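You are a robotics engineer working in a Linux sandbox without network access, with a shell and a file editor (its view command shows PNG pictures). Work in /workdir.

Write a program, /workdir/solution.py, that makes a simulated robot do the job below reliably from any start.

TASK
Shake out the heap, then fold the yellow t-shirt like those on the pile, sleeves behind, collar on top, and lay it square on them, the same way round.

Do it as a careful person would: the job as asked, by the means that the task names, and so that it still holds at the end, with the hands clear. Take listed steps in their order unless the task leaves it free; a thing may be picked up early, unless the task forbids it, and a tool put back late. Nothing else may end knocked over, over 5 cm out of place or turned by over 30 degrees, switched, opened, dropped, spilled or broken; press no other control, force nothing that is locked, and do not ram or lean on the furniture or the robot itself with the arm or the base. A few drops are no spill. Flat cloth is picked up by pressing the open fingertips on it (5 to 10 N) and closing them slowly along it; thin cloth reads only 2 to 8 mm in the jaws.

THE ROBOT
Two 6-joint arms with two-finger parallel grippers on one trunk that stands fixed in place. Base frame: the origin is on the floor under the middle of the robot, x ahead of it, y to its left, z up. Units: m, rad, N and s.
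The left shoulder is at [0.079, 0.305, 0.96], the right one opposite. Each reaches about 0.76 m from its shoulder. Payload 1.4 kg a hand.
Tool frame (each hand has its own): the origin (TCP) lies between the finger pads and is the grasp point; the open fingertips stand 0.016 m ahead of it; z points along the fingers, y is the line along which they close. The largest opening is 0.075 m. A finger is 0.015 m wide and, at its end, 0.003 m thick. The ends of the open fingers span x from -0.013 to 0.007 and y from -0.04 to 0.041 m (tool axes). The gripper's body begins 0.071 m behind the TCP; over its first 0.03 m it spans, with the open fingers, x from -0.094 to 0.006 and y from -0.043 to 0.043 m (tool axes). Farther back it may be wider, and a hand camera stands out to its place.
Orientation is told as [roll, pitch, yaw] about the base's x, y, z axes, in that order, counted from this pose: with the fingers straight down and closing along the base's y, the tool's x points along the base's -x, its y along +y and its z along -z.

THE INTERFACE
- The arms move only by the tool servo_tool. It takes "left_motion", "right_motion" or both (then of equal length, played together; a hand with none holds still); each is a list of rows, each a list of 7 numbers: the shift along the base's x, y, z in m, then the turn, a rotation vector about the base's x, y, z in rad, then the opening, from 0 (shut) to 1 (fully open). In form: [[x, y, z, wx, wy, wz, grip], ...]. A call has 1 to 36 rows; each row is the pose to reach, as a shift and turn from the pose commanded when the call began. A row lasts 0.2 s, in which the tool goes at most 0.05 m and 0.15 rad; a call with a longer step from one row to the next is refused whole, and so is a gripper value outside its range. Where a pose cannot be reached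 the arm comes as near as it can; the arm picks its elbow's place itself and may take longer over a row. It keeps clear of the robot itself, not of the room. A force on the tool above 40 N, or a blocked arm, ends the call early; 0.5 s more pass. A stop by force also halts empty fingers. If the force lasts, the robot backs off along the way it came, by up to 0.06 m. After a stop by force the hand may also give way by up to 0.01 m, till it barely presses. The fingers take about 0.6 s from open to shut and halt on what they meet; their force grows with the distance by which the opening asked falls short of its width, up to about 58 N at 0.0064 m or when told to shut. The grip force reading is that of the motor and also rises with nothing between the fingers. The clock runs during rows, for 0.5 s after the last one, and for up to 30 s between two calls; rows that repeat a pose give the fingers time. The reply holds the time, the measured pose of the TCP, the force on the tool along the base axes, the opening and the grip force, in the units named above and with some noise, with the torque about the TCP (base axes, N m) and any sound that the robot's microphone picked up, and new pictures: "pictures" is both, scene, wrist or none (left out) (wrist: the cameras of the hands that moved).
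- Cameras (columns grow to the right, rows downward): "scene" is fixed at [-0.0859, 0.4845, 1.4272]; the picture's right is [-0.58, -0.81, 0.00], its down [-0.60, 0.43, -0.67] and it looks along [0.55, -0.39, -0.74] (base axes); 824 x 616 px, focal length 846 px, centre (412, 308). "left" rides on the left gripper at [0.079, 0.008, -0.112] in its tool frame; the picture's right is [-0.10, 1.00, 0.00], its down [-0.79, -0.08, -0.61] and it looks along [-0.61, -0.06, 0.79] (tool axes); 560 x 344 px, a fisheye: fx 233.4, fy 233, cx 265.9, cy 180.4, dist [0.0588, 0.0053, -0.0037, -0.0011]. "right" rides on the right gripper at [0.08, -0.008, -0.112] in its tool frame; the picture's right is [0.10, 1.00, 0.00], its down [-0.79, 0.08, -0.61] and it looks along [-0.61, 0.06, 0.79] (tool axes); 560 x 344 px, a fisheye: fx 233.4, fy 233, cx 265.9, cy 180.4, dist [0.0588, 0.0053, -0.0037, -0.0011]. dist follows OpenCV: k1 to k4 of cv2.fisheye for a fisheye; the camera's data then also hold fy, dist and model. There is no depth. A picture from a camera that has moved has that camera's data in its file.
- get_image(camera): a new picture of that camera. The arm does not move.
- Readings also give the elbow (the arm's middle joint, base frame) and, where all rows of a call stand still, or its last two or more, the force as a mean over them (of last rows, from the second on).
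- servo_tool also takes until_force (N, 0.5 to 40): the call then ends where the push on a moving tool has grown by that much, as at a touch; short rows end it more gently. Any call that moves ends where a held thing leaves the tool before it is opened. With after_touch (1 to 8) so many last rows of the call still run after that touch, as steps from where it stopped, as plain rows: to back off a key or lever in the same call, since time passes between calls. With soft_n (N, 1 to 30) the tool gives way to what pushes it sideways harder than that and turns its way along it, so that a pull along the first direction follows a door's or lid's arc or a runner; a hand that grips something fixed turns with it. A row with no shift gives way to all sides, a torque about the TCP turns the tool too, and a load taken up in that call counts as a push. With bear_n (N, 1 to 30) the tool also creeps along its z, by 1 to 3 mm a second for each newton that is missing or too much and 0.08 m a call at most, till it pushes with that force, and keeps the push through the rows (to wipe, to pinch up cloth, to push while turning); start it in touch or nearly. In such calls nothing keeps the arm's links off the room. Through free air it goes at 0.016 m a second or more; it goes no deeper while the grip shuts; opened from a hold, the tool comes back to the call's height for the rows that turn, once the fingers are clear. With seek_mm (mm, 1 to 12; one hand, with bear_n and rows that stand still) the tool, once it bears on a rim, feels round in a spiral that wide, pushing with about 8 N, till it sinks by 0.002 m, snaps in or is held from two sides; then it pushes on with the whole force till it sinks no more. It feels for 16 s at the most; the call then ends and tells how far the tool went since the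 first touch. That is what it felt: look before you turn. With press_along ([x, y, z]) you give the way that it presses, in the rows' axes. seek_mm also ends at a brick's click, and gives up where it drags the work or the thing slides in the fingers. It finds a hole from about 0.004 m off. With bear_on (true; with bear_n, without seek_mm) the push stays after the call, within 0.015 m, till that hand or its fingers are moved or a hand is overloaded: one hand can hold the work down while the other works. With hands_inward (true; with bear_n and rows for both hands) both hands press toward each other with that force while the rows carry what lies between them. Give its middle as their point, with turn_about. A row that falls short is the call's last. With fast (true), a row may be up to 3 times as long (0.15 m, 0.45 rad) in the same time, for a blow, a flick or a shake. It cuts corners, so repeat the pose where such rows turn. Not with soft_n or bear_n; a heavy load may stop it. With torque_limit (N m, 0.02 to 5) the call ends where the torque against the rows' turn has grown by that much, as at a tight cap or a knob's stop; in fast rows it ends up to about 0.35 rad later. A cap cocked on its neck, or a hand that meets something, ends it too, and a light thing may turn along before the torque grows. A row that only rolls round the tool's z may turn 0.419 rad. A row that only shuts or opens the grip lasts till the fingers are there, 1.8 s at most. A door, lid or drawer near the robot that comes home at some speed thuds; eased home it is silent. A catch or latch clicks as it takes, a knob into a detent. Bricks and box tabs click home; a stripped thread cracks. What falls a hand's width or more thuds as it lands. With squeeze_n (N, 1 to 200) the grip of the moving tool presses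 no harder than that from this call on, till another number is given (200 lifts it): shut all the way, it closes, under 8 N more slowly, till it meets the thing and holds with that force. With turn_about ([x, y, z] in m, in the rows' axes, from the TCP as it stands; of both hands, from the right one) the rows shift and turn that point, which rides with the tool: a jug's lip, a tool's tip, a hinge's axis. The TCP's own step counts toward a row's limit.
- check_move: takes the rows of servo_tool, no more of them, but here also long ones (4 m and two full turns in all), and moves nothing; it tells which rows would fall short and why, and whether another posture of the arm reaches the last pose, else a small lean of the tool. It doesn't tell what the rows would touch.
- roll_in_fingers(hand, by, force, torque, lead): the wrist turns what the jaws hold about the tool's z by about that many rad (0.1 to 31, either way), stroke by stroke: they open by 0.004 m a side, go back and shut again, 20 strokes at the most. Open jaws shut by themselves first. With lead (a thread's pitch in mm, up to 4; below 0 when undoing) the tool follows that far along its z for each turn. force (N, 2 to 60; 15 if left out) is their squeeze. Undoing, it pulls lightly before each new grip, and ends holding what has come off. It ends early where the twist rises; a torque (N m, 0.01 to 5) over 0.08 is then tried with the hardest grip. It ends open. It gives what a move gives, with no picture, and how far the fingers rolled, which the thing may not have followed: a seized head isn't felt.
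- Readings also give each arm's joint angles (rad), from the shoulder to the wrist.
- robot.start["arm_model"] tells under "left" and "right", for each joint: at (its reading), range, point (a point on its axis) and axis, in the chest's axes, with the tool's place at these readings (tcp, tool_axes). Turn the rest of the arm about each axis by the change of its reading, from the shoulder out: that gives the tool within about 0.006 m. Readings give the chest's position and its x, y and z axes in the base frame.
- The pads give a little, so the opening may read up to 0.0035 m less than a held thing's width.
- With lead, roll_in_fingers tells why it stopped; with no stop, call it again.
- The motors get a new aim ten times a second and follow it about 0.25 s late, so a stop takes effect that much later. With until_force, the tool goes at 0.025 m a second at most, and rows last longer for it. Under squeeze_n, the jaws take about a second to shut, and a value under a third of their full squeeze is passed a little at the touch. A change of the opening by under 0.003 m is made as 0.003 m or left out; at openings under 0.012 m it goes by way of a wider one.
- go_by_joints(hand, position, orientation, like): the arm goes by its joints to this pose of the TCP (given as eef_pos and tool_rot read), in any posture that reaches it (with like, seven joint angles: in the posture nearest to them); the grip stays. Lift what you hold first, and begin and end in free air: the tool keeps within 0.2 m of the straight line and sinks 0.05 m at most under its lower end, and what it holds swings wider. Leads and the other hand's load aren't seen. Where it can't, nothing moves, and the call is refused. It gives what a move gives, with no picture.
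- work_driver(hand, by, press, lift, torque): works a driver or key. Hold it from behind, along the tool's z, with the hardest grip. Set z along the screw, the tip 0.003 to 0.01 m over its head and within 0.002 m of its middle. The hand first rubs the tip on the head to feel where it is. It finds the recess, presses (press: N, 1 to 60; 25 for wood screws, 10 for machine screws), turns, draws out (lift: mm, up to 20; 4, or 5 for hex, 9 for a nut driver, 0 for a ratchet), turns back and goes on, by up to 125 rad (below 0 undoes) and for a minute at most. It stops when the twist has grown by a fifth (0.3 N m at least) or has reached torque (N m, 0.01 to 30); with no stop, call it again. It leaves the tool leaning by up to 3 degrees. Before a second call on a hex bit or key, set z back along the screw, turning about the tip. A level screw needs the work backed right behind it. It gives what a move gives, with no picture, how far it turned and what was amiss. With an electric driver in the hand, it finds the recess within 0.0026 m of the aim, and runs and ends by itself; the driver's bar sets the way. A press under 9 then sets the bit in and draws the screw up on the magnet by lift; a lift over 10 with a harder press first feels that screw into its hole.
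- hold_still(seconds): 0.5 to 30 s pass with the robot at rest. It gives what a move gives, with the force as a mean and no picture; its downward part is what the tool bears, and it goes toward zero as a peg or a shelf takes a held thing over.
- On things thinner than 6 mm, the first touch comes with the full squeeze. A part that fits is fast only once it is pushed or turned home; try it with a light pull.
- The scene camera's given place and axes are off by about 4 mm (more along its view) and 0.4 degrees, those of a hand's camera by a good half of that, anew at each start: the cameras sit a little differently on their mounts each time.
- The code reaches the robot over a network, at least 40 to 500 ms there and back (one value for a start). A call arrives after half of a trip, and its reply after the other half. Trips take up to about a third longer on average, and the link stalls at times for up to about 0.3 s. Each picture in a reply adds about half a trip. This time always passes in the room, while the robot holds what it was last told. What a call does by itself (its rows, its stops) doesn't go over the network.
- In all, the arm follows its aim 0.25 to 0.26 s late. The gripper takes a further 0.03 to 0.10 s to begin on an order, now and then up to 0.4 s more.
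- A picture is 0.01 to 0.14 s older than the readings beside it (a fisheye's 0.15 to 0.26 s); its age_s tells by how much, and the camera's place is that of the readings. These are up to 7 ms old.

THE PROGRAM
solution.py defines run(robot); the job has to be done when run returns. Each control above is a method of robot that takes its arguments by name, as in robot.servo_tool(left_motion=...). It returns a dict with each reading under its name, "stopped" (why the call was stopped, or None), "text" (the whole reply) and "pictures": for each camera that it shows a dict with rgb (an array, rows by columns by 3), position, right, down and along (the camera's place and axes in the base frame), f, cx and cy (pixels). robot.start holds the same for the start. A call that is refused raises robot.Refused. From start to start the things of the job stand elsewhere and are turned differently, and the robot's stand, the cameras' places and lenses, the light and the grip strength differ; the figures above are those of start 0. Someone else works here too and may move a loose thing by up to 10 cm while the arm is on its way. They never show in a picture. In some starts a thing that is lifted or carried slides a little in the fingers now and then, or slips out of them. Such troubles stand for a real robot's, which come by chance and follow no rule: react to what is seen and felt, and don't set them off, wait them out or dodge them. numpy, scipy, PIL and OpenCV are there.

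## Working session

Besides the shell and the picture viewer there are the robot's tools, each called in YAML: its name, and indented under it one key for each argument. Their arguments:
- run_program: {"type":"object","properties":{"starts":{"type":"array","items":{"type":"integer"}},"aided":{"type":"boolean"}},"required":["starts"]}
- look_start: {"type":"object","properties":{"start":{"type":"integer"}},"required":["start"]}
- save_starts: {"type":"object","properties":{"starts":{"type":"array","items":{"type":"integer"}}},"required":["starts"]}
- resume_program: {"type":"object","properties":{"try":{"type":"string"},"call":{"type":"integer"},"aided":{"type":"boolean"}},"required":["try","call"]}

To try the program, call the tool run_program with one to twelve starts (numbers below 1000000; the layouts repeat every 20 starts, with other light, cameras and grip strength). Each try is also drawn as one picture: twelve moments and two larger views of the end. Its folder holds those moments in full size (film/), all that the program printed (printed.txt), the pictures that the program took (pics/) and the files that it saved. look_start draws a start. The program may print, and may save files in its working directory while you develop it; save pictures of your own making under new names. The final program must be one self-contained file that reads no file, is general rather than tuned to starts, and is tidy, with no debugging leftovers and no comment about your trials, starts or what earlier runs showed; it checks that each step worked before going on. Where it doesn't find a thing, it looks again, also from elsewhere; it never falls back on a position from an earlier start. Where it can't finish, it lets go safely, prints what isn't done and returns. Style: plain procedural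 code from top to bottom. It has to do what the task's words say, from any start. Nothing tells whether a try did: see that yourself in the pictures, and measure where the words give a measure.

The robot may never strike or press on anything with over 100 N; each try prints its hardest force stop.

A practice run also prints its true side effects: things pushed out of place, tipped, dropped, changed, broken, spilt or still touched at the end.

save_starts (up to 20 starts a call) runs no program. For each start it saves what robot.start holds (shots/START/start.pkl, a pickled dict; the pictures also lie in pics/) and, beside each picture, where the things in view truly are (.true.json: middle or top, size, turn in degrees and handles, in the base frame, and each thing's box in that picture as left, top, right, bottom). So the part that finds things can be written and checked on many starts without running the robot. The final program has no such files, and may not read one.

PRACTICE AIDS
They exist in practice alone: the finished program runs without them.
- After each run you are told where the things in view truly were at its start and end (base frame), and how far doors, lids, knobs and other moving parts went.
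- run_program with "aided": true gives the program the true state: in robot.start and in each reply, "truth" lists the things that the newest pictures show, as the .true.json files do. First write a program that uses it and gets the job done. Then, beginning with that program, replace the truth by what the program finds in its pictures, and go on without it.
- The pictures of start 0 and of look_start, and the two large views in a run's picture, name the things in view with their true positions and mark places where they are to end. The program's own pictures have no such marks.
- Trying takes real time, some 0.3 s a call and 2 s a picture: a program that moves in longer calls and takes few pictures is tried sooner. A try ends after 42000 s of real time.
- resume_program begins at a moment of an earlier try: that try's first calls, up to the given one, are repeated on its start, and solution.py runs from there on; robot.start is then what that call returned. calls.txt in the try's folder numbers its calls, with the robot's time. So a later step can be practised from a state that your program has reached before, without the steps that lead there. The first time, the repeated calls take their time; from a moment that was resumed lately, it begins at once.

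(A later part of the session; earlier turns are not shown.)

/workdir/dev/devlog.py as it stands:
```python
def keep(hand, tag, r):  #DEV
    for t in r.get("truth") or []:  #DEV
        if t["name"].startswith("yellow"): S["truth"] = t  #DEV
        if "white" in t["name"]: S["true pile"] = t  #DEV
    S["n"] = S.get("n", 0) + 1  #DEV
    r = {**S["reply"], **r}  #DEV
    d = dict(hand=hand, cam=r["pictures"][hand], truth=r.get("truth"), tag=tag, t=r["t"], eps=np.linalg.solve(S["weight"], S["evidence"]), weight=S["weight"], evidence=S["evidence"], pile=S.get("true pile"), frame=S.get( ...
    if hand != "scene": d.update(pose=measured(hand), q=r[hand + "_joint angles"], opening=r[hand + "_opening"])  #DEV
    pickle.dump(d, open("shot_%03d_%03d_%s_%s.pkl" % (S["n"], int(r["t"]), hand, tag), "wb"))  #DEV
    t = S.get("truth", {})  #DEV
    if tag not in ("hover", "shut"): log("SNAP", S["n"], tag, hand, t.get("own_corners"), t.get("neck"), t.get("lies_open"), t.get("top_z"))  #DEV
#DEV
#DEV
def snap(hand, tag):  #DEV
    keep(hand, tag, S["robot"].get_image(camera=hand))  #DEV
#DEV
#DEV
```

```bash
cd /workdir/dev; wc -l m1.py m2.py devlog.py m3.py m4.py; cat m1.py
```

```text
  348 m1.py
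  227 m2.py
   17 devlog.py
  154 m3.py
  356 m4.py
 1102 total
"""Shakes out the yellow t-shirt, folds it and lays it on the pile.

The shirt is lifted, shaken and laid out until it lies flat on its front. Both sides are folded
onto its back and the hem onto the shoulders. It is then turned over and drawn onto the pile.
"""
import itertools
import math
import pickle  #DEV
import time  #DEV

import cv2
import numpy as np
from scipy.optimize import least_squares
from scipy.spatial.transform import Rotation
np.set_printoptions(precision=3, suppress=True, linewidth=200)  #DEV

# The robot
HANDS = ("left", "right")
BASE = {"left": np.array([0.06, 0.3, 0.96]), "right": np.array([0.06, -0.3, 0.96])}
LOW = np.array([-2.5, -1.5, 0.06, -1.51, -1.5, -2.03])
HIGH = np.array([2.5, 2.03, 3.03, 1.51, 1.5, 2.03])
UP = np.array([0.0, 0.0, 1.0])
DOWN = np.diag([-1.0, 1.0, -1.0])
TOOL = np.array([0.044, 0.0, 0.1663])
WIDEST = 0.075
BEAM = (np.array([-0.166, -0.435, 0.8]), np.array([0.166, 0.435, 0.86]))
SHELL = np.array([[x, side * y, z, radius] for side in (1, -1) for x, y, z, radius in (
    (0.005, 0.02, 0.01, 0.002), (0.004, 0.03, -0.043, 0.005), (-0.039, 0.018, -0.034, 0.015), (0.091, 0, -0.119, 0.01),
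    (-0.004, 0.035, -0.065, 0.01), (-0.076, 0.025, -0.067, 0.023), (-0.049, 0, -0.144, 0.026))])
TIPS = np.array([[0.007, 0, 0.016], [-0.013, 0, 0.016]])
HULL = np.array([[x, y, -0.071] for x in (-0.094, 0.006) for y in (-0.055, 0, 0.055)]
                + [[x, y, -0.035] for x in (-0.045, 0.007) for y in (-0.05, 0, 0.05)]
                + [[x, y, z] for x in (0.062, 0.1) for y in (-0.022, 0.022) for z in (-0.095, -0.13)])
FINGER = np.array([[0.008, -0.001, 0.018], [0.008, 0.005, 0.018], [-0.014, -0.001, 0.018], [-0.014, 0.005, 0.018],
                   [0.008, -0.001, -0.065], [0.008, 0.03, -0.045], [0.008, 0.03, -0.065], [-0.07, -0.001, -0.05],
                   [-0.07, 0.03, -0.05]])
PALM = np.array([[x, y, z] for x in (0.008, -0.02, -0.09) for y in (-0.046, 0.046) for z in (-0.06, -0.085)])
LOOKOUT = np.array([-0.12, -0.04, 1.02, 1.38, -0.07, -1.88])
LEANS = sorted(itertools.product(np.arange(-2, 2, 0.08), repeat=2), key=np.linalg.norm)[:1400]

# The table and the shirts
TABLE_Z = 0.74
WALL = (np.array([0.7071, -0.7071]), 0.575)
PILE_Z = 0.782
SHIRT_WIDTH, SHIRT_LENGTH = 0.31, 0.425
FOLDED_WIDTH, FOLDED_LENGTH = 0.189, 0.229
PRINT_OFFSET = 0.035

# The map of the table as seen from above
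CELL = 0.002
CORNER = np.array([-0.25, -0.25])
GRID = np.stack(np.meshgrid(np.arange(-0.25, 0.95, CELL), np.arange(-0.25, 1.1, CELL)), -1)

S = {}


class Trouble(Exception):
    """A step did not work."""


def log(*a):  #DEV
    with open("log.txt", "a") as f:  #DEV
        print(*a, file=f)  #DEV
#DEV
#DEV
# ---------------------------------------------------------------- geometry

def rot(v):
    return cv2.Rodrigues(np.asarray(v, float))[0]


def rotvec(R):
    return Rotation.from_matrix(R).as_rotvec()


def norm(v):
    return np.linalg.norm(v, axis=-1)


def unit(v):
    return np.asarray(v, float) / (norm(v) + 1e-12)


def wrap(a):
    return (a + np.pi) % (2 * np.pi) - np.pi


def at(xy, z):
    return np.array([xy[0], xy[1], z])


def heading(a):
    return np.stack([np.cos(a), np.sin(a)], -1)


def bearing(v):
    return math.atan2(v[1], v[0])


def left_of(v):
    return np.stack([-v[..., 1], v[..., 0]], -1)


def local(points, frame):
    """A frame is an origin and a direction; gives how far the points lie to its left and along it."""
    return (points - frame[0]) @ np.array([left_of(frame[1]), frame[1]]).T


def world(points, frame):
    return frame[0] + np.asarray(points) @ np.array([left_of(frame[1]), frame[1]])


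def off_pile(points, pile):
    """How far the points lie outside of the pile's edges."""
    return norm(np.maximum(np.abs(local(points, pile)) - [FOLDED_WIDTH / 2, FOLDED_LENGTH / 2], 0))


# ---------------------------------------------------------------- the arms

def forward(hand, q):
    out = at(heading(q[0]), 0)
    a = q[1] + q[2] + q[3]
    upper, fore, last, across = (math.sin(b) * out + math.cos(b) * UP
                                 for b in (q[1], q[1] + q[2] - 0.24, a, a + np.pi / 2))
    wrist = BASE[hand] + 0.02 * out + 0.264 * upper + 0.2522 * fore + 0.074 * last
    R = np.column_stack([across, np.cross(UP, out), last]) @ rot([-q[4], 0, 0]) @ rot([0, 0, q[5]])
    return wrist + R @ TOOL, R


def inverse(hand, p, R):
    """The joint angles for a pose, whatever their ranges."""
    w = p - R @ TOOL - BASE[hand]
    az = bearing(w)
    out, side = at(heading(az), 0), at(heading(az + np.pi / 2), 0)
    a = math.atan2(R[:, 2] @ out, R[2, 2])
    if a < -0.6:
        a += 2 * np.pi
    across = math.cos(a) * out - math.sin(a) * UP
    r, h = w @ out - 0.02 - 0.074 * math.sin(a), w[2] - 0.074 * math.cos(a)
    c = min(1, max(-1, (r * r + h * h - 0.264 ** 2 - 0.2522 ** 2) / (2 * 0.264 * 0.2522)))
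    bend = math.acos(c)
    first = math.atan2(r, h) - math.atan2(0.2522 * math.sin(bend), 0.264 + 0.2522 * c)
    return np.array([az, first, bend + 0.24, a - first - bend - 0.24, math.asin(min(1, max(-1, R[:, 2] @ side))),
                     math.atan2(-(across @ R[:, 1]), across @ R[:, 0])])


def azimuth(hand, p):
    return bearing(p[:2] - BASE[hand][:2])


def posed(yaw, lean):
    """The tool turned by yaw, its fingers leaning toward the level vector lean by its length."""
    return rot([lean[1], -lean[0], 0]) @ rot(yaw * UP) @ DOWN


def split(R):
    """The yaw and the lean of an orientation."""
    lean = unit(R[:2, 2]) * math.acos(np.clip(-R[2, 2], -1, 1))
    return bearing((rot([-lean[1], lean[0], 0]) @ R @ DOWN)[:, 0]), lean


def room(p, R):
    """How far the gripper stays from the beam, the shoulders and the wall."""
    x, y, z = balls = (p + SHELL[:, :3] @ R.T).T
    to_beam = norm(np.maximum(np.maximum(BEAM[0] - balls.T, balls.T - BEAM[1]), 0))
    to_shoulder = norm(np.column_stack([x, np.abs(y), np.maximum(z - 0.02, 0.96)]) - BASE["left"]) - 0.065
    return (np.min([to_beam, to_shoulder, WALL[1] - WALL[0] @ [x, y]], 0) - SHELL[:, 3]).min()


def allowed(hand, p, R, floor=TABLE_Z, slack=0.0):
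    """Whether the arm reaches the pose with the gripper clear of the table, the wall and the robot."""
    q = inverse(hand, p, R)
    return (q[2] > 0.4 + 14 * slack and np.all(q > LOW + slack) and np.all(q < HIGH - slack)
            and p[2] + (HULL @ R[2]).min() > floor + 0.012 and room(p, R) > 0.008 + 0.7 * slack)


def clearance(poses):
    """About how much room is left between the two arms."""
    parts = []
    for hand, (p, R) in poses.items():
        q = inverse(hand, p, R)
        elbow = BASE[hand] + at((0.02 + 0.264 * math.sin(q[1])) * heading(q[0]), 0.264 * math.cos(q[1]))
        joints = [BASE[hand], elbow, p - R @ TOOL, p + R @ [-0.044, 0, -0.09]]
        links = np.vstack([np.linspace(a, b, 10) for a, b in zip(joints, joints[1:])])
        parts.append((np.vstack([links, p + HULL @ R.T]), np.r_[[0.035] * len(links), [0] * len(HULL)]))
    (a, thick_a), (b, thick_b) = parts
    return (norm(a[:, None] - b) - thick_a[:, None] - thick_b).min()


def pose_at(hand, p, yaw, lean=(0, 0), slack=0.01):
    """A pose at p, or else just above it, with the yaw and the lean nearest to those wished."""
    az = azimuth(hand, p)
    yaw = az + np.clip(wrap(yaw - az), -1.8, 1.8)
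    for rise in np.arange(0, 0.1, 0.015):
        for extra in LEANS:
            R = posed(yaw, np.add(lean, extra))
            if allowed(hand, p + rise * UP, R, slack=slack):
                return p + rise * UP, R
    raise Trouble("a place is out of reach")


def turned_yaw(hand, p, turn):
    """The yaw at p for a hand that turns by so much on its way there, as far as its wrist allows."""
    here, R = measured(hand)
    roll = wrap(split(R)[0] - azimuth(hand, here)) + turn + azimuth(hand, here) - azimuth(hand, p)
    return azimuth(hand, p) + np.clip(roll, -1.8, 1.8)


def lifted(hand, pose, rise):
    return pose_at(hand, pose[0] + rise * UP, *split(pose[1]))


def stance(hand, spot, way, opening, z, lean=(0, 0), roll=0.0):
    """The pose with one fingertip on the spot and the other one behind it, as nearly along way as can be.

    The finger behind stands a little lower, so that it scoops the cloth toward the other one.
    """
    best = None
    az = azimuth(hand, spot)
    for off, flip in itertools.product(np.arange(-1.4, 1.41, 0.1), (0, np.pi)):
        axis = heading(bearing(way) + off)
        yaw = az + wrap(bearing(axis) + np.pi / 2 + flip - az)
        wish = heading(yaw) @ lean
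        for tilt in sorted(np.arange(-0.8, 0.81, 0.05), key=lambda t: abs(t - wish)):
            cost = abs(off) + 0.6 * abs(tilt - wish) + 0.15 * abs(yaw - az - roll)
            if best and cost >= best[0]:
                break
            R = rot(0.04 * np.cross(at(axis, 0), UP)) @ posed(yaw, tilt * heading(yaw))
            tips = TIPS @ R.T
            lowest = np.average(tips, 0, np.exp(-(tips[:, 2] - tips[:, 2].min()) / 0.004))
            p = at(spot - opening / 2 * axis - lowest[:2], z - tips[:, 2].min())
            if (allowed(hand, p, R, slack=0.02) and allowed(hand, p + 0.04 * UP, R)
                    and allowed(hand, p + 0.02 * R[:, 2], R, floor=0, slack=0.01)
                    and allowed(hand, p + 0.02 * R[:, 2] + at(opening / 2 * axis, 0), R, floor=0, slack=0.01)):
                best = (cost, p, R, axis)
                break
    return best and best[1:]


def measured(hand):
    reply = S["reply"]
    return np.array(reply[hand + "_eef_pos"]), Rotation.from_euler("xyz", reply[hand + "_tool_rot"]).as_matrix() @ DOWN


def fingertips(hand):
    p, R = measured(hand)
    return p + 0.016 * R[:, 2]


def holds(hand):
    return S["grip"][hand] == 0 and 0.0012 < S["reply"][hand + "_opening"] < 0.035


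def play(paths, rest=0, **options):
    """paths: hand -> rows of place, orientation and grip. So many rows of rest follow."""
    count = max(map(len, paths.values())) + rest
    paths = {h: [(*S["origin"][h], None)] + rows + rows[-1:] * (count - len(rows)) for h, rows in paths.items()}
    for i in range(0, count, 36):
        motions = {}
        for h, rows in paths.items():
            p0, R0, _ = rows[i]
            motions[h + "_motion"] = [[*map(float, p - p0), *map(float, rotvec(R @ R0.T)), float(g)]
                                      for p, R, g in rows[i + 1:i + 37]]
            S["grip"][h] = motions[h + "_motion"][-1][-1]
        t0 = time.time()  #DEV
        try:
            S["reply"] = S["robot"].servo_tool(**motions, **options)
        except S["robot"].Refused as refusal:
            raise Trouble(f"a move was refused: {refusal}")
        for h, rows in paths.items():  #DEV
            r, m, (p, R, g) = S["reply"], measured(h), rows[i + 1:i + 37][-1]  #DEV
            log("  t=%.1f (%.0fs)" % (r["t"], time.time() - t0), h, "to", p, "y%.1f" % split(R)[0], np.round(split(R)[1], 1), "err", m[0] - p, rotvec(m[1] @ R.T), "F", r[h + "_force"], "open", r[h + "_opening"], r["stopped"] or "", [v for k, v in r.items() if k.startswith(h + " hand")] or "", r.get("sound", ""))  #DEV
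        if "bear_n" in options: log("   TEXT", S["reply"]["text"].split("t: ")[0][:400].replace("\n", " "), [k for k in S["reply"] if not k.startswith(("left_", "right_", "chest"))])  #DEV
        for h, rows in paths.items():
            S["origin"][h] = measured(h)
            if "bear_n" in options and not S["reply"]["stopped"]:
                # Friction holds a pressing hand off its command, and the next move counts from that command.
                p, R, _ = rows[-1]
                S["origin"][h] = (p + (measured(h)[0] - p) @ R[:, 2] * R[:, 2], R)
        if S["reply"]["stopped"]:
            raise Trouble(f"a move was stopped: {S['reply']['stopped']}")


def line(a, b, grip, step=0.04, least=1):
    turn = rotvec(b[1] @ a[1].T)
    n = max(least, math.ceil(norm(b[0] - a[0]) / step), math.ceil(norm(turn) / 0.13))
    return [(a[0] + (b[0] - a[0]) * k / n, rot(turn * k / n) @ a[1], grip) for k in range(1, n + 1)]


def into_rows(paths, grip, step):
    """Cuts finely drawn paths of equal length into the rows of a move."""
    costs = [[max(norm(b[0] - a[0]) / step, norm(rotvec(b[1] @ a[1].T)) / 0.14, 1e-6) for a, b in zip(path, path[1:])]
             for path in paths.values()]
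    clock = np.concatenate([[0], np.cumsum(np.max(costs, 0))])
    marks = np.interp(np.linspace(0, clock[-1], math.ceil(clock[-1]) + 1)[1:], clock, np.arange(len(clock)))
    rows = {h: [] for h in paths}
    for (h, path), mark in itertools.product(paths.items(), marks):
        i = min(int(mark), len(path) - 2)
        (p, R), (p1, R1) = path[i:i + 2]
        rows[h].append((p + (p1 - p) * (mark - i), rot(rotvec(R1 @ R.T) * (mark - i)) @ R, grip))
    return rows


def swing(hand, goal, grip):
    """Rows that take an empty hand to the goal by its joints."""
    start = S["origin"][hand]
    joints = np.linspace(inverse(hand, *start), inverse(hand, *goal), 25)[1:-1]
    return into_rows({hand: [start] + [forward(hand, q) for q in joints] + [goal]}, grip, 0.047)[hand]


def carry_path(hand, points, R_end, counts):
    """Poses through the points that lean outward as far as the arm needs."""
    p0, R0 = S["origin"][hand]
    (yaw0, lean0), (yaw1, lean1) = split(R0), split(R_end)
    yaw0 = azimuth(hand, p0) + wrap(yaw0 - azimuth(hand, p0))
    yaw1 = azimuth(hand, points[-1]) + wrap(yaw1 - azimuth(hand, points[-1]))
    legs = [np.linspace(a, b, n + 1)[1:] for a, b, n in zip([p0] + points, points, counts)]
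    places = np.vstack([p0] + legs)
    outward = np.array([azimuth(hand, p) for p in places])
    yaws = np.clip(np.linspace(yaw0, yaw1, len(places)), outward - 1.9, outward + 1.9)
    leans = np.linspace(lean0, lean1, len(places))
    needs = [0]
    for p, yaw, lean, out in zip(places[1:], yaws[1:], leans[1:], heading(outward[1:])):
        fitting = (e + 0.03 * (e > 0) for e in np.arange(0, 2.1, 0.04) if allowed(hand, p, posed(yaw, lean + e * out)))
        needs.append(next(fitting, needs[-1]))
    gone = np.concatenate([[0], np.cumsum(norm(np.diff(places, axis=0)))])
    path = [(p0, R0)]
    for p, yaw, lean, out, need, s in list(zip(places, yaws, leans, heading(outward), needs, gone))[1:]:
        early = min(np.max(needs - 3 * np.abs(gone - s)), 6 * s, 6 * (gone[-1] - s))
        R = posed(yaw, lean + max(early, need) * out)
        path.append((p, R if allowed(hand, p, R) else posed(yaw, lean + need * out)))
    return path


def move_held(rows, **options):
    play(rows, **options)
    if not all(map(holds, rows)):
        raise Trouble("the shirt slipped out of the fingers")


def carry(plans, step=0.047):
    """plans: hand -> (places on the way, last pose). The hands pass their places together."""
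    points = {h: [*via, end[0]] for h, (via, end) in plans.items()}
    legs = np.max([norm(np.diff([measured(h)[0]] + points[h], axis=0)) for h in plans], 0)
    counts = np.maximum(np.ceil(legs / 0.012).astype(int), 2)
    move_held(into_rows({h: carry_path(h, points[h], end[1], counts) for h, (_, end) in plans.items()}, 0, step))
```

```bash
cd /workdir/dev; cat m2.py; cat devlog.py
```

```text
# ---------------------------------------------------------------- seeing

def cells(xy):
    return (np.asarray(xy) - CORNER) / CELL


def disc(radius):
    size = 2 * round(radius / CELL) + 1
    return cv2.getStructuringElement(cv2.MORPH_ELLIPSE, (size, size))


def grown(mask, radius):
    return cv2.dilate(mask.astype(np.uint8), disc(radius)) > 0


def sample(image, points):
    where = cells(points).astype(np.float32)
    return cv2.remap(image.astype(np.float32), where[..., 0], where[..., 1], cv2.INTER_LINEAR)


def project(cam, points, widest=1.08):
    x, y, z = np.moveaxis((points - cam["position"]) @ cam["axes"], -1, 0)
    r = np.hypot(x, y) + 1e-9
    a = np.arctan2(r, z)
    bent = np.where(a < widest, a * np.polyval([*cam["dist"][::-1], 1], a * a), 50) / r
    return np.stack([cam["cx"] + cam["f"] * bent * x, cam["cy"] + cam["fy"] * bent * y], -1)


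def picture(hand, tag=""):
    """A new picture from the hand's camera, with the gripper blacked out."""
    reply = S["robot"].get_image(camera=hand)
    keep(hand, tag, reply)  #DEV
    cam = dict(reply["pictures"][hand])
    p, R = measured(hand)
    cam.update(rgb=np.maximum(cam["rgb"], 1), position=np.array(cam["position"]), tcp=p,
               axes=np.column_stack([cam["right"], cam["down"], cam["along"]]))
    finger = FINGER + [0, S["reply"][hand + "_opening"] / 2, 0]
    for part in (finger, finger * [1, -1, 1], PALM):
        cv2.fillConvexPoly(cam["rgb"], cv2.convexHull(np.int32(project(cam, p + part @ R.T, 3))), (0, 0, 0))
    return cam


def from_above(cam, z, turn=(0, 0, 0)):
    """The picture as a map, if all lay at the height z and the hand were off by turn (camera axes)."""
    points = (np.dstack([GRID, np.full(GRID.shape[:2], z)]) - cam["tcp"]) @ rot(cam["axes"] @ turn) + cam["tcp"]
    pixels = project(cam, points).astype(np.float32)
    top = cv2.remap(cam["rgb"], pixels[..., 0], pixels[..., 1], cv2.INTER_LINEAR)
    return top * ~grown(top.max(-1) == 0, CELL)[..., None]


def colours(top):
    """Masks of the yellow cloth, the bare wood, the blue print and pale things."""
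    rgb = cv2.GaussianBlur(top.astype(np.float32), (0, 0), 0.8) + 4
    red, green = np.log(rgb[..., 0] / rgb[..., 1]), np.log(rgb[..., 1] / rgb[..., 2])
    score = green - 2 * red
    lit = (rgb.max(-1) > 28) & (top.max(-1) > 0)
    warm = lit & (red > 0.14) & (green > 0.18) & (score < 0.15)
    cast, warmth = -0.15, 0.7
    if warm.sum() > 500:
        cast, warmth = np.clip(np.median(score[warm]), -0.35, 0.05), np.median((red + green)[warm])
    sure = lit & (score > cast + 0.45) & (green > 0.6)
    margin = np.clip(0.36 * (np.median(score[sure]) - cast), 0.22, 0.45) if sure.sum() > 100 else 0.35
    yellow = lit & (score > cast + margin) & (green > 0.42) & (red > -0.1)
    blue = lit & (red < -0.2) & (green < 0.25) & (rgb[..., 1] > 50)
    pale = lit & ~blue & (red + green < warmth - 0.33) & (rgb[..., 1] > 70)
    return dict(yellow=yellow, blue=blue, pale=pale, wood=lit & ~yellow & ~pale & (red > 0.14) & (green > 0.18))


def largest(mask):
    """The outline of the mask's largest patch, and the patch with its holes filled."""
    mask = cv2.morphologyEx(mask.astype(np.uint8), cv2.MORPH_OPEN, disc(0.003))
    found = cv2.findContours(mask, cv2.RETR_EXTERNAL, cv2.CHAIN_APPROX_NONE)[0]
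    if not found:
        return np.zeros((0, 2)), mask > 0
    best = max(found, key=cv2.contourArea)
    return best[:, 0] * CELL + CORNER, cv2.drawContours(np.zeros_like(mask), [best], -1, 1, -1) > 0


def read_view(cams, z):
    """A map from pictures of the lookout posture, with the shirt's patch and outline."""
    turn = np.linalg.solve(S["weight"], S["evidence"])
    top = from_above(cams[0], z, turn)
    for cam in cams[1:]:
        top = np.where(top.any(-1, keepdims=True), top, from_above(cam, z, turn))
    view = dict(colours(top), cam=cams[0], z=z, turn=turn, unseen=~top.any(-1))
    view["top"] = top  #DEV
    patch = largest(view["yellow"])[1]
    view["outline"], view["patch"] = largest(view["yellow"] | (view["blue"] & grown(patch, 0.02)))
    return view


def shift_of(view, cam, xy, reach):
    """How far the cloth round xy lies in a close picture from where the view has it, and how well the two agree."""
    close = colours(from_above(cam, view["z"]))
    steps = np.arange(-0.11, 0.111, CELL)
    wider = np.arange(-0.11 - reach, 0.111 + reach, CELL)
    window, area = (np.stack(np.meshgrid(s, s), -1) for s in (steps, wider))
    votes = sample(close["yellow"] | close["blue"], xy + window) - sample(close["wood"], xy + window)
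    votes *= np.exp(-0.5 * (norm(window) / 0.05) ** 2).astype(np.float32)
    fit = cv2.matchTemplate(2 * sample(view["patch"], xy + area) - 1, votes, cv2.TM_CCORR)
    shifts = window[0, 0] - area[:fit.shape[0], :fit.shape[1]]
    best = np.unravel_index(np.argmax(fit - 200 * (norm(shifts) / reach) ** 2), fit.shape)
    return shifts[best], fit[best] / (np.abs(votes).sum() + 1)


def learn(view, xy, shift, doubt):
    """Refines the estimate of how far the hand is really turned in the lookout posture."""
    cam, point = view["cam"], at(xy, view["z"])
    ray = point - cam["position"]
    moves = np.cross(cam["axes"].T, point - cam["tcp"])
    J = (moves - np.outer(moves[:, 2] / ray[2], ray))[:, :2].T
    S["weight"] = S["weight"] + J.T @ J / doubt ** 2
    S["evidence"] = S["evidence"] + J.T @ (shift + J @ view["turn"]) / doubt ** 2


def share(mask, frame, across, along):
    """The part of a rectangle in the frame that the mask covers."""
    return sample(mask, world(np.stack(np.meshgrid(np.linspace(*across, 40), np.linspace(*along, 40)), -1), frame)).mean()


def find_tips(view):
    """The corners and ends of the cloth, sharpest first: place, the way into the cloth, and bluntness."""
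    outline, kernel = view["outline"], disc(0.035).astype(np.float32)
    blunt = sample(cv2.filter2D(view["patch"].astype(np.float32), -1, kernel / kernel.sum()), outline[None])[0]
    cloth = GRID[view["patch"]]
    tips = []
    for i in np.argsort(blunt):
        near = norm(outline - outline[i]) < 0.025
        if (blunt[i] < 0.42 or not tips) and blunt[i] <= blunt[near].min() and all(norm(outline[i] - t[0]) > 0.02 for t in tips):
            tips.append((outline[i], unit(cloth[norm(cloth - outline[i]) < 0.05].mean(0) - outline[i]), blunt[i]))
    return tips


def find_hem(view, tips):
    """The frame on the middle of the hem that points into the shirt, and the hem's width; or None."""
    best, patch = None, view["patch"]
    for (right, _, blunt_right), (left, _, blunt_left) in itertools.permutations(tips, 2):
        half = norm(left - right) / 2
        if not 0.115 < half < 0.175:
            continue
        frame = ((left + right) / 2, -left_of(unit(left - right)))
        middle = (0.03 - half, half - 0.03)
        body = share(patch, frame, middle, (0.025, 0.13)) - share(patch, frame, (-half, half), (-0.06, -0.02))
        straight = share(patch, frame, middle, (0.003, 0.015)) - share(patch, frame, middle, (-0.015, -0.003))
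        beside = max(share(patch, frame, (s * (half + 0.025), s * (half + 0.06)), (-0.03, 0.12)) for s in (1, -1))
        score = body + 0.3 * straight - 0.6 * beside - 3 * abs(2 * half - SHIRT_WIDTH) - max(blunt_left, blunt_right)
        if body > 0.5: log("   hem?", right, left, "score %.2f body %.2f straight %.2f beside %.2f width %.3f" % (score, body, straight, beside, 2 * half))  #DEV
        if body > 0.85 and score > (best[0] if best else 0.66):
            best = (score, frame, 2 * half)
    return best and best[1:]


def square_up(view, frame, sides):
    """Fits the frame to the hem and to the given sides of the shirt."""
    for window in (0.04, 0.025, 0.015):
        u, w = local(view["outline"], frame).T
        rows, gaps = [[1, 0, 0], [0, 1, 0], [0, 0, 0.5]], [0, 0, 0]
        for i in np.flatnonzero((np.abs(u) < 0.08 + 0.02 * len(sides)) & (np.abs(w) < window)):
            rows.append([0, 1, -u[i]])
            gaps.append(w[i])
        for side in sides:
            for i in np.flatnonzero((np.abs(u - side * SHIRT_WIDTH / 2) < window) & (w > 0.03) & (w < 0.21)):
                rows.append([1, 0, w[i]])
                gaps.append(u[i] - side * SHIRT_WIDTH / 2)
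        across, along, turn = np.linalg.lstsq(np.array(rows), np.array(gaps), rcond=None)[0]
        frame = (world([across, along], frame), heading(bearing(frame[1]) + turn))
    return frame


def outermost(view, frame, side, along):
    """The point of the outline that lies farthest out on one side, within a stretch of the frame."""
    u, w = local(view["outline"], frame).T
    inside = (w > along[0]) & (w < along[1])
    if not inside.any():
        raise Trouble("the shirt is not where it lay")
    far = np.max(side * u[inside])
    return np.array([side * far, np.median(w[inside & (side * u > far - 0.005)])])


def ends_at(view, frame, across):
    """Where the cloth begins and ends along the frame, on a line parallel to it."""
    u, w = local(view["outline"], frame).T
    w = w[np.abs(u - across) < 0.008]
    if not len(w):
        raise Trouble("the shirt is not where it lay")
    return w.min(), w.max()


def print_of(view, cloth):
    """The middle and the area of the blue print that lies on the given cloth."""
    count, labels, stats, middles = cv2.connectedComponentsWithStats(view["blue"].astype(np.uint8))
    for i in 1 + np.argsort(-stats[1:, cv2.CC_STAT_AREA])[:6]:
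        blob = labels == i
        if cloth[grown(blob, 0.016) & ~grown(blob, 0.008)].mean() > 0.6:
            return middles[i] * CELL + CORNER, stats[i, cv2.CC_STAT_AREA] * CELL ** 2
    return None, 0.0


def fit_folded(votes, guesses, reach):
    """The frame, near one of the guesses, of the folded shirt's rectangle that takes in the most votes."""
    steps = np.arange(-0.13 - reach, 0.13 + reach, CELL)
    window = np.stack(np.meshgrid(steps, steps), -1)
    size = tuple(2 * round(s / 2 / CELL) + 1 for s in (FOLDED_WIDTH, FOLDED_LENGTH))
    best = None
    for guess in guesses:
        score = cv2.GaussianBlur(cv2.blur(sample(votes, world(window, guess)), size), (0, 0), 3)
        score -= 0.01 * (norm(window) / reach) ** 2 + (norm(window) > reach)
        i = np.unravel_index(score.argmax(), score.shape)
        if best is None or score[i] > best[0]:
            best = (score[i], (world(window[i], guess), guess[1]))
    return best


def find_folded(view, colour):
    """The frame on the middle of a folded shirt of that colour that points to its collar; or None."""
    spot, area = print_of(view, view[colour])
    if area < 0.001:
        return None
    votes = (view[colour] | view["blue"]) * 1.0 - view["wood"]
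    ways = heading(np.radians(np.arange(0, 360, 6)))
    _, frame = fit_folded(votes, [(spot + PRINT_OFFSET * way, way) for way in ways], 0.02)
    ways = heading(bearing(frame[1]) + np.radians(np.arange(-6, 6.1, 0.5)))
    score, frame = fit_folded(votes, [(frame[0], way) for way in ways], 0.03)
    log("FOLDED", colour, frame, "score %.2f print" % score, local(spot, frame), area)  #DEV
    return frame if score > 0.6 else None


def keep(hand, tag, r):  #DEV
    for t in r.get("truth") or []:  #DEV
        if t["name"].startswith("yellow"): S["truth"] = t  #DEV
        if "white" in t["name"]: S["true pile"] = t  #DEV
    S["n"] = S.get("n", 0) + 1  #DEV
    r = {**S["reply"], **r}  #DEV
    d = dict(hand=hand, cam=r["pictures"][hand], truth=r.get("truth"), tag=tag, t=r["t"], eps=np.linalg.solve(S["weight"], S["evidence"]), weight=S["weight"], evidence=S["evidence"], pile=S.get("true pile"), frame=S.get("frame"))  #DEV
    if hand != "scene": d.update(pose=measured(hand), q=r[hand + "_joint angles"], opening=r[hand + "_opening"])  #DEV
    pickle.dump(d, open("shot_%03d_%03d_%s_%s.pkl" % (S["n"], int(r["t"]), hand, tag), "wb"))  #DEV
    t = S.get("truth", {})  #DEV
    if tag not in ("hover", "shut"): log("SNAP", S["n"], tag, hand, t.get("own_corners"), t.get("neck"), t.get("lies_open"), t.get("top_z"))  #DEV
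#DEV
#DEV
def snap(hand, tag):  #DEV
    keep(hand, tag, S["robot"].get_image(camera=hand))  #DEV
#DEV
#DEV
```

```bash
cd /workdir/dev; cat m3.py
```

```text
# ---------------------------------------------------------------- looking and handling

def parking():
    return {"right": swing("right", pose_at("right", np.array([0.38, -0.23, 0.98]), 0.3), 0.1)}


def look(spin, tag=""):
    """A picture from the left arm's lookout posture, turned by spin, with the right arm out of the way."""
    play({"left": swing("left", forward("left", LOOKOUT + [spin, 0, 0, 0, 0, 0]), 0.1), **parking()}, rest=2)
    return picture("left", tag)


def spin_for(xy):
    return float(np.clip(azimuth("left", xy) + 0.25, 0, 2.1))


def overview(tag, z=TABLE_Z + 0.004, spin=0.0):
    """A map with the whole shirt on it, from as many sides as that takes."""
    cams = []
    for extra in (0, 0.4, -0.35, 0.9, 1.6):
        cams.append(look(min(spin + extra, 2.3), tag if not cams else "more"))
        view = read_view(cams, z)
        found = view["patch"].sum() * CELL ** 2 > 0.01
        if found and (len(cams) > 2 or not (grown(view["patch"], 0.006) & view["unseen"]).any()):
            return view
    raise Trouble("the shirt is not to be seen")


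def ground(xy):
    return PILE_Z if S["pile"] and off_pile(xy, S["pile"]) < 0.01 else TABLE_Z


def pinch(view, grasps, opening=0.04, bite=0.022, lean=0.0, rolls=None, doubt=0.01):
    """grasps: hand -> (a point on the cloth's edge, the way into the cloth). Gives each hand's correction of the view."""
    grip = opening / WIDEST
    middle = np.mean([edge for edge, _ in grasps.values()], 0)
    shifts = {h: np.zeros(2) for h in grasps}

    def stance_of(h):
        edge, way = grasps[h]
        spot = edge + shifts[h] + bite * way
        found = stance(h, spot, way, opening, ground(spot), lean * unit(middle - edge), rolls[h] if rolls else 0)
        if not found:
            raise Trouble("the shirt's edge is out of reach")
        return found

    rows = {}
    for h in grasps:
        pose = stance_of(h)[:2]
        high = lifted(h, pose, 0.11)
        rows[h] = swing(h, high, grip) + line(high, lifted(h, pose, 0.06), grip, 0.03)
        log("PINCH", h, grasps[h], split(pose[1]))  #DEV
    play(rows, rest=1)
    for h, (edge, _) in grasps.items():
        shifts[h], agreement = shift_of(view, picture(h, "hover"), edge, 0.08)
        log("shift", h, shifts[h], "agree %.2f" % agreement)  #DEV
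        if norm(shifts[h]) > 0.025:
            play({h: line(measured(h), lifted(h, stance_of(h)[:2], 0.06), grip, 0.02)}, rest=1)
            shifts[h], agreement = shift_of(view, picture(h, "hover"), edge, 0.08)
            log("shift again", h, shifts[h], "agree %.2f" % agreement)  #DEV
        if agreement < 0.5:
            raise Trouble("the shirt is not where it lay")
        learn(view, edge, shifts[h], doubt if h == "left" else 2 * doubt)
    log("eps", np.linalg.solve(S["weight"], S["evidence"]))  #DEV
    empty = list(grasps)
    for press in (5, 7, 9):
        stances = {h: stance_of(h) for h in empty}
        play({h: line(measured(h), (p - 0.008 * R[:, 2], R), grip, 0.025, least=3) for h, (p, R, _) in stances.items()})
        play({h: [(p + 0.004 * R[:, 2] + at(axis, 0) * opening / 2 * slid, R, grip * (1 - shut))
                  for slid, shut in ((0, 0), (0, 0), (0, 0), (0.5, 0.25), (0.75, 0.5), (1, 0.75), (1, 1))]
              for h, (p, R, axis) in stances.items()}, bear_n=press)
        empty = [h for h in empty if not holds(h)]
        if not empty:
            return shifts
        log("EMPTY", empty)  #DEV
        for h in empty: snap(h, "empty")  #DEV
        play({h: line(S["origin"][h], lifted(h, measured(h), 0.04), grip, least=3) for h in empty})
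        bite += 0.008
    raise Trouble("the fingers got no hold on the shirt")


def release(hands, away=(0, 0), opening=0.035):
    rows, grip = {}, opening / WIDEST
    for h in hands:
        p, R = S["origin"][h]
        out = pose_at(h, p - (0.025 + 0.04 * norm(R[:2, 2])) * R[:, 2] + at(away, 0), *split(R))
        rows[h] = [(p + k * 0.001 * UP, R, grip) for k in (1, 2, 3)]
        rows[h] += line(rows[h][-1], out, grip, 0.02) + line(out, lifted(h, out, 0.08), grip)
    play(rows)


def let_go():
    """Puts down what the hands still hold and takes them up from the table."""
    for _ in range(3):
        try:
            high = [h for h in HANDS if holds(h) and fingertips(h)[2] > ground(fingertips(h)[:2]) + 0.08]
            plans = {}
            for h in high:
                p, R = measured(h)
                xy = [max(p[0], 0.26), p[1]] if p[1] < 0.5 else p[:2]
                plans[h] = ([], pose_at(h, at(xy, ground(xy) + 0.05), split(R)[0]))
            if plans:
                carry(plans)
            busy = [h for h in HANDS if S["grip"][h] == 0 or fingertips(h)[2] < TABLE_Z + 0.09]
            if busy:
                release(busy)
            return
        except Trouble as trouble:
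            print("While letting go:", trouble)
    play({h: [(*S["origin"][h], 0.5)] * 3 for h in HANDS})


def lay(tops, ends):
    """Lifts the shirt to the tops, shakes it there and draws it out over the table to the ends."""
    hands = list(tops)

    def yaw_for(h, places):
        if len(hands) == 1:
            return 0.0
        now = measured("left")[0] - measured("right")[0]
        return turned_yaw(h, places[h], wrap(bearing(places["left"] - places["right"]) - bearing(now)))

    drag = np.mean([ends[h] - tops[h][:2] for h in hands], 0)
    high = {h: pose_at(h, tops[h], yaw_for(h, tops)) for h in hands}
    low = {h: pose_at(h, at(ends[h], TABLE_Z + 0.028), yaw_for(h, ends), -0.5 * unit(drag)) for h in hands}
    carry({h: ([measured(h)[0] + 0.1 * UP], high[h]) for h in hands})
    jerk = at(0.06 * unit(drag), -0.1)
    move_held({h: [(p + k * jerk, R, 0) for k in (1, 1, 0, 0, 1, 1, 0, 0, 0)] for h, (p, R) in high.items()}, fast=True)
    snap("scene", "hang")  #DEV
    carry({h: ([at(tops[h], TABLE_Z + 0.028 + 0.9 * norm(drag))], low[h]) for h in hands})
    return unit(drag)


def both(middle, across, span):
    """Places for the two hands, span apart on a line in the direction across."""
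    reach = np.zeros(len(middle))
    reach[:2] = span / 2 * heading(across)
    return {"left": middle + reach, "right": middle - reach}


def turn_over(hands, move, rise=0.8, height=0.016, lean=0.6, step=0.03):
    """Carries the held edge in an arc by move and ends at that height over where it lay."""
    plans, way = {}, unit(move)
    for h in hands:
        R, tip = measured(h)[1], fingertips(h)
        yaw, tilt = split(R)
        kept = tilt - (tilt @ way) * way if len(hands) > 1 else np.zeros(2)
        R_end = pose_at(h, tip + at(move, height + 0.016), yaw, kept - lean * way)[1]
        points = [tip + at((1 - math.cos(a)) / 2 * move, rise * norm(move) / 2 * math.sin(a) + height * a / np.pi)
                  - 0.016 * unit(R[:, 2] + (R_end - R)[:, 2] * a / np.pi) for a in np.linspace(0, np.pi, 7)[1:]]
        plans[h] = (points[:-1], pose_at(h, points[-1], yaw, split(R_end)[1]))
    carry(plans, step)
```

```bash
cd /workdir/dev; cat m4.py
```

```text
# ---------------------------------------------------------------- shaking out

def share_out(first, second):
    """Gives each of two grasps to the hand that can take it without the arms meeting; or None."""
    best = (0.01, None)
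    for grasps in (dict(left=first, right=second), dict(left=second, right=first)):
        across = unit(grasps["left"][0] - grasps["right"][0])
        found = {h: stance(h, edge + 0.022 * way + 0.008 * heading(azimuth(h, edge)), way, 0.04, TABLE_Z, -0.15 * side * across)
                 for (h, (edge, way)), side in zip(grasps.items(), (1, -1))}
        if all(found.values()) and across[1] > 0:
            gap = clearance({h: v[:2] for h, v in found.items()})
            log("   room", gap)  #DEV
            if gap > best[0]:
                best = (gap, grasps)
    return best[1]


def nearest(tips, xy):
    return min(tips, key=lambda tip: norm(tip[0] - xy))[:2]


def lay_by_tip(view, tips, held, tried):
    """Hangs the shirt from one tip and draws it out in a strip, which has its farthest corner for its other end."""
    held = np.array(held if held else [view["outline"].mean(0)])

    def cost(tip):
        edge, _, blunt = tip
        awkward = abs(norm(edge - BASE["left"][:2]) - 0.38) > 0.17
        return blunt - 0.5 * norm(held - edge).min() + 0.2 * awkward + sum(norm(xy - edge) < 0.04 for xy in tried)

    tips = [(edge, way) for edge, way, _ in sorted(tips, key=cost)
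            if stance("left", edge + 0.022 * way, way, 0.04, ground(edge))]
    if not tips:
        raise Trouble("the shirt is out of reach")
    tried.append(tips[0][0])
    pinch(view, {"left": tips[0]}, doubt=0.02)
    tried.clear()
    way = lay({"left": np.array([0.42, 0.6, 1.34])}, {"left": np.array([0.42, 0.07])})
    held = [fingertips("left")[:2]]
    release(["left"], 0.015 * way)
    return held


def take_pair(view, grasps, ends):
    """Pinches with both hands, their wrists set against the turn that they will make on the way to the ends."""
    turn = wrap(bearing(ends["left"] - ends["right"]) - bearing(grasps["left"][0] - grasps["right"][0]))
    rolls = {h: (azimuth(h, ends[h]) - azimuth(h, grasps[h][0]) - turn) / 2 for h in HANDS}
    pinch(view, grasps, lean=0.15, rolls=rolls)
    return norm(fingertips("left") - fingertips("right"))


def lay_by_pair(view, grasps):
    """Hangs the shirt from two tips and lays it away from the robot, so that what hung down lies near."""
    top, end = np.array([0.26, 0.3, 1.21]), np.array([0.6, 0.21])
    span = min(take_pair(view, grasps, both(end, 1.31, 0.45)) + 0.005, 0.47)
    way = lay(both(top, 1.31, span), both(end, 1.31, span))
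    held = [fingertips(h)[:2] for h in HANDS]
    release(HANDS, 0.015 * way)
    return held


def lay_by_hem(view, grasps):
    """Hangs the shirt from its hem and lays it flat toward the robot."""
    top, end, span = np.array([0.68, 0.17, 1.23]), np.array([0.29, 0.315]), SHIRT_WIDTH - 0.035
    span = min(take_pair(view, grasps, both(end, 1.22, span)) + 0.04, span)
    way = lay(both(top, 1.22, span), both(end, 1.22, span))
    held = [fingertips(h)[:2] for h in HANDS]
    release(HANDS, 0.015 * way)
    return held


def change_hands(view, grasps):
    """Lays the hem down so that each hand can take the corner that the other one had."""
    top, end, span = np.array([0.33, 0.43, 1.2]), np.array([0.39, 0.3]), SHIRT_WIDTH - 0.035
    span = min(take_pair(view, grasps, both(end, 1.05, span)) + 0.02, span)
    way = lay(both(top, 1.1, span), both(end, 1.05, span))
    pivot = fingertips("right")[:2]
    release(["right"], 0.015 * way)
    play(parking())
    arc = [at(pivot + (span - 0.01) * heading(a), TABLE_Z + 0.035) for a in np.linspace(1.05, -0.8, 7)[1:]]
    carry({"left": (arc[:-1], pose_at("left", arc[-1], turned_yaw("left", arc[-1], -1.85)))}, 0.035)
    held = [fingertips("left")[:2], pivot]
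    release(["left"], 0.015 * unit(arc[-1] - arc[-2])[:2])
    return held


def lies_flat(view, frame, tries):
    patch = view["patch"]
    body = share(patch, frame, (-0.14, 0.14), (0.008, 0.36))
    corner = min(share(patch, frame, (s * 0.125, s * 0.145), (0.005, 0.025)) for s in (1, -1))
    length = min(ends_at(view, frame, s * 0.075)[1] for s in (1, -1))
    sleeve = min(share(patch, frame, (s * 0.165, s * 0.215), (0.22, 0.42)) for s in (1, -1))
    log("FLAT? body %.3f corner %.2f length %.3f sleeve %.2f" % (body, corner, length, sleeve), frame)  #DEV
    return body > 0.99 and corner > 0.7 and length > SHIRT_LENGTH - 0.03 and sleeve > (0.08 if tries < 3 else 0.02)


def shake_out():
    """Lifts, shakes and lays the shirt until it lies flat on its front, hem near. Gives the view and the hem's frame."""
    last, held, tried, pairs, hems = None, [], [], 0, 0
    for _ in range(25):
        if S["reply"]["t"] > S["limit"]: raise SystemError("time cap")  #DEV
        try:
            view = overview("after_%s" % last)
            tips = find_tips(view)
            hem = find_hem(view, tips)
            printed = print_of(view, view["yellow"])[1]
            log("STATE", last, "hem", hem, "print", printed)  #DEV
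            grasps, wrong_way = None, False
            if hem:
                frame, width = hem
                squared = square_up(view, frame, (1, -1))
                if last == "hem" and printed < 0.0003 and lies_flat(view, squared, hems):
                    return view, squared
                corners = [(world([u, ends_at(view, frame, u)[0]], frame), frame[1])
                           for u in (width / 2 - 0.02, 0.02 - width / 2)]
                if last == "change":
                    held = [edge for edge, _ in corners]
                elif hems < 7:
                    grasps = share_out(*corners)
                    wrong_way = grasps and (printed > 0.002) != (grasps["right"] is corners[0])
            if last == "change":
                grasps = share_out(*(nearest(tips, xy) for xy in held))
            if grasps:
                last, hems = "change" if wrong_way else "hem", hems + 1
                log("MOVE", last)  #DEV
                held = change_hands(view, grasps) if wrong_way else lay_by_hem(view, grasps)
                continue
            if last == "tip":
                far = max(tips, key=lambda tip: norm(tip[0] - held[0]))[:2]
                near = nearest(tips, held[0])
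                log("   strip", norm(far[0] - near[0]))  #DEV
                grasps = share_out(far, near) if norm(far[0] - near[0]) > 0.43 else None
            elif last == "pair" and pairs < 4:
                depths = [abs(local(tip[0], (held[0], unit(held[1] - held[0])))[0]) for tip in tips]
                peak = tips[np.argmax(depths)][:2]
                far = nearest(tips, max(held, key=lambda xy: norm(xy - peak[0])))
                log("   peak", max(depths), peak, far)  #DEV
                grasps = share_out(peak, far) if max(depths) > 0.17 else None
            if grasps:
                last, pairs = "pair", pairs + 1
                log("MOVE", last)  #DEV
                held = lay_by_pair(view, grasps)
            else:
                last, pairs, hems = "tip", 0, 0
                log("MOVE", last)  #DEV
                held = lay_by_tip(view, tips, held, tried)
        except Trouble as trouble:
            print("While shaking out:", str(trouble)[:70])
            log("TROUBLE", trouble)  #DEV
            let_go()
            last = None
    raise Trouble("the shirt would not lie flat")


# ---------------------------------------------------------------- folding

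def side_seen(frame, side, along):
    """How far out the folded side lies within a stretch of the frame, in a new close picture."""
    close = colours(from_above(picture("left", "over"), TABLE_Z + 0.006))
    cloth = cv2.morphologyEx(close["yellow"].astype(np.uint8), cv2.MORPH_OPEN, disc(0.004)) > 0
    u, w = local(GRID[cloth & grown(close["wood"], CELL)], frame).T
    u = side * u[(w > along[0]) & (w < along[1]) & (side * u > 0.04) & (side * u < 0.2)]
    return np.quantile(u, 0.35) if len(u) > 5 else 0.0


def fold_in(view, frame, side, point, to_along, watched):
    """Turns a point of the shirt's edge over onto its back, so that the side comes to the width of the pile."""
    inward = -side * left_of(frame[1])
    shift = pinch(view, {"left": (world(point, frame), inward)})["left"]
    frame = (frame[0] + shift, frame[1])
    span = max(2 * (abs(point[0]) - 0.018) - FOLDED_WIDTH, 0.035)
    turn_over(["left"], span * inward + (to_along - point[1]) * frame[1])
    for _ in range(3):
        excess = side_seen(frame, side, watched) - FOLDED_WIDTH / 2
        log("excess", excess)  #DEV
        if excess < 0.005:
            break
        p, R = measured("left")
        carry({"left": ([], pose_at("left", p + at(min(1.8 * excess, 0.06) * inward, 0), *split(R)))}, 0.03)
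    release(["left"], 0.01 * inward)


def fold_sides(view, frame):
    """Folds each side with its sleeve onto the back."""
    for side, others in ((1, (-1,)), (-1, ())):
        point = outermost(view, frame, side, (0.22, 0.44))
        log("MOVE sleeve", side, point)  #DEV
        fold_in(view, frame, side, point, np.clip(point[1], 0.3, 0.35), (0.3, 0.38))
        for turn in range(4):
            view = overview("side")
            frame = square_up(view, frame, others)
            S["frame"] = frame  #DEV
            corner = outermost(view, frame, side, (0.012, 0.035))
            point = outermost(view, frame, side, (0.02, 0.44))
            log("FRAME", frame, "corner", corner, "widest", point)  #DEV
            if abs(point[0]) < FOLDED_WIDTH / 2 + 0.016 or turn == 3:
                break
            if abs(corner[0]) > 0.125:
                point = np.array([corner[0], 0.028])
            log("MOVE tuck", side, point)  #DEV
            fold_in(view, frame, side, point, point[1], (point[1] - 0.025, point[1] + 0.03))
    return view, frame


def near_corners(view, frame):
    """Grasps for both hands at the near end of the narrow shirt."""
    start = ends_at(view, frame, 0)[0]
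    sides = np.array([outermost(view, frame, s, (start, start + 0.05))[0] for s in (1, -1)])
    half = np.clip((sides[0] - sides[1]) / 2 - 0.02, 0.068, 0.08)
    return {h: (world([u, ends_at(view, frame, u)[0]], frame), frame[1])
            for h, u in zip(HANDS, sides.mean() + np.array([half, -half]))}


def fold_in_half(view, frame):
    """Folds the hem onto the shoulders."""
    log("MOVE half")  #DEV
    pinch(view, near_corners(view, frame), bite=0.026, lean=0.3)
    turn_over(HANDS, 0.355 * frame[1], rise=0.7, height=0.022, lean=0.3, step=0.04)
    release(HANDS, 0.01 * frame[1])
    view = overview("half", TABLE_Z + 0.015)
    size = np.ptp(local(view["outline"], frame), axis=0)
    log("HALF", size)  #DEV
    if np.any(np.abs(size - [FOLDED_WIDTH, FOLDED_LENGTH]) > 0.06):
        raise Trouble("the fold came out askew")
    return view


def turn_face_up(view, frame):
    """Lifts the folded shirt by its fold and lays it down on its other side."""
    log("MOVE flip")  #DEV
    pinch(view, near_corners(view, frame), opening=0.05, bite=0.03, lean=0.3, doubt=0.02)
    now = {h: measured(h) for h in HANDS}
    across = (now["left"][0] - now["right"][0])[:2]
    up, down = {}, {}
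    for h, side in zip(HANDS, (1, -1)):
        y = 0.26 + side * (norm(across) / 2 + 0.002)
        yaw = split(now[h][1])[0] + np.pi / 2 - bearing(across)
        up[h] = ([now[h][0] + at(0.05 * frame[1], 0.13), now[h][0] + at(0.03 * frame[1], 0.23)],
                 pose_at(h, np.array([0.31, y, 0.985]), yaw, (0, -0.3 * side)))
        down[h] = ([np.array([0.35, y, 0.92])], pose_at(h, np.array([0.495, y, 0.775]), yaw, (-0.4, -0.3 * side)))
    carry(up, 0.04)
    carry(down, 0.03)
    release(HANDS, (0.015, 0), 0.04)


# ---------------------------------------------------------------- stacking

def pile_in(cam):
    return find_folded(read_view([cam], PILE_Z - 0.01), "pale")


def find_pile():
    """Finds the pile from above, then measures its place from close by. Gives the picture from above."""
    for spin in (1.7, 2.1, 1.3, 0.9, 1.7):
        cam = look(spin, "pile")
        pile = pile_in(cam)
        if pile and abs(spin - spin_for(pile[0])) > 0.3:
            cam = look(spin_for(pile[0]), "pile")
            pile = pile_in(cam)
        if not pile:
            continue
        hover = pose_at("left", at(pile[0] - 0.04 * pile[1], PILE_Z + 0.08), bearing(pile[1]) + np.pi / 2)
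        play({"left": swing("left", hover, 0.1)}, rest=2)
        close = colours(from_above(picture("left", "pileclose"), PILE_Z - 0.008))
        score, S["pile"] = fit_folded((close["pale"] | close["blue"]) * 1.0 - close["wood"], [pile], 0.04)
        log("PILE", pile, "close", S["pile"], score, "true", S.get("true pile"))  #DEV
        if score > 0.3:
            return cam
    raise Trouble("the pile is not to be seen")


def tow_path(start, way, pile):
    """The fingers' path and heading that bring the shirt, trailing behind them, round and straight onto the pile."""
    trail, count = 0.15, 60
    first = bearing(way)
    last = first + 2 + wrap(bearing(-pile[1]) - first - 2)
    goal = pile[0] - (FOLDED_LENGTH / 2 - 0.012) * pile[1]

    def unroll(x):
        angles = np.interp(np.linspace(0, 1, count), np.linspace(0, 1, len(x) + 1), [first, *x[1:], last])
        ways = heading(angles)
        tail = start - trail * way + (np.cumsum(ways, 0) - way) * x[0] / (count - 1)
        return tail + trail * ways, angles, np.linspace(x[0], 0, count)

    def faults(x):
        path, angles, left = unroll(x)
        flank = path - 0.05 * heading(angles) + 0.11 * left_of(heading(angles))
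        return np.concatenate([
            200 * (path[-1] - goal), [x[0]],
            0.3 * np.diff(angles) / math.sqrt(x[0] / count),
            (angles - last) * np.interp(left, [0.08, 0.18, 0.28], [5, 1, 0]),
            40 * np.maximum(norm(path - BASE["left"][:2]) - 0.63, 0),
            20 * np.maximum(0.03 - off_pile(flank, pile), 0) * np.interp(left, [0.25, 0.35], [0, 1])])

    guess = [1.3 * norm(goal - start) + 0.1, *np.linspace(first, last, 16)[1:-1]]
    return unroll(least_squares(faults, guess, bounds=([0.02] + [-np.inf] * 14, np.inf)).x)


def tow(path, angles, left, pile):
    """Draws the held shirt along the path, low over the table and lifted over the pile's edge."""
    heights = np.minimum(np.interp(off_pile(path, pile), [0, 0.04, 0.07, 0.1], [0.822, 0.81, 0.775, 0.752]),
                         np.interp(left, [0, 0.08, 0.15], [0.795, 0.8, 0.822]))
    poses = [measured("left")]
    yaws = split(poses[0][1])[0] + angles - angles[0]
    for xy, yaw, z in list(zip(path, yaws, heights))[1:]:
        lean = 0.7 * split(poses[-1][1])[1]
        R = pose_at("left", at(xy, z + 0.016), yaw, lean, 0.01 * (z < 0.78))[1]
        poses.append((at(xy, z) - 0.016 * R[:, 2], R))
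    climb = max(1, int(np.argmax(heights > 0.76)))
    if climb > 1:
        move_held(into_rows({"left": poses[:climb]}, 0, 0.03))
        snap("left", "foot")  #DEV
    move_held(into_rows({"left": poses[climb - 1:]}, 0, 0.02))
    snap("left", "towed")  #DEV


def stack():
    """Draws the folded shirt by its fold onto the pile and checks how it lies there."""
    above = find_pile()
    view = overview("flipped", TABLE_Z + 0.015)
    folded = find_folded(view, "yellow")
    if not folded:
        raise Trouble("the folded shirt does not show its front")
    log("MOVE tow")  #DEV
    edge = world([0, ends_at(view, folded, 0)[0]], folded)
    pinch(view, {"left": (edge, folded[1])}, opening=0.05, bite=0.03, rolls={"left": -1.5}, doubt=0.02)
    tow(*tow_path(fingertips("left")[:2], -folded[1], S["pile"]), S["pile"])
    release(["left"], -0.005 * S["pile"][1], 0.04)
    pile = pile_in(above)
    view = read_view([look(spin_for(pile[0]), "final")], PILE_Z + 0.012)
    folded = find_folded(view, "yellow")
    log("FINAL", folded and (local(folded[0], pile), wrap(bearing(folded[1]) - bearing(pile[1]))), S.get("truth"), S.get("true pile"))  #DEV


def run(robot):
    S.update(robot=robot, reply=robot.start, grip={h: 1.0 for h in HANDS}, pile=None,
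             weight=np.eye(3) / 0.05 ** 2, evidence=np.zeros(3))
    S["origin"] = {h: measured(h) for h in HANDS}
    S["limit"] = 260  #DEV
    for _ in range(1):
        try:
            view, frame = shake_out()
            view, frame = fold_sides(view, frame)
            turn_face_up(fold_in_half(view, frame), frame)
            stack()
            return
        except Trouble as trouble:
            print("Starting over:", trouble)
            log("TROUBLE", trouble)  #DEV
            let_go()
        except Exception as e:  #DEV
            import traceback  #DEV
            log(traceback.format_exc())  #DEV
            print(repr(e))  #DEV
            return  #DEV
    print("The shirt is not folded and stacked.")
```

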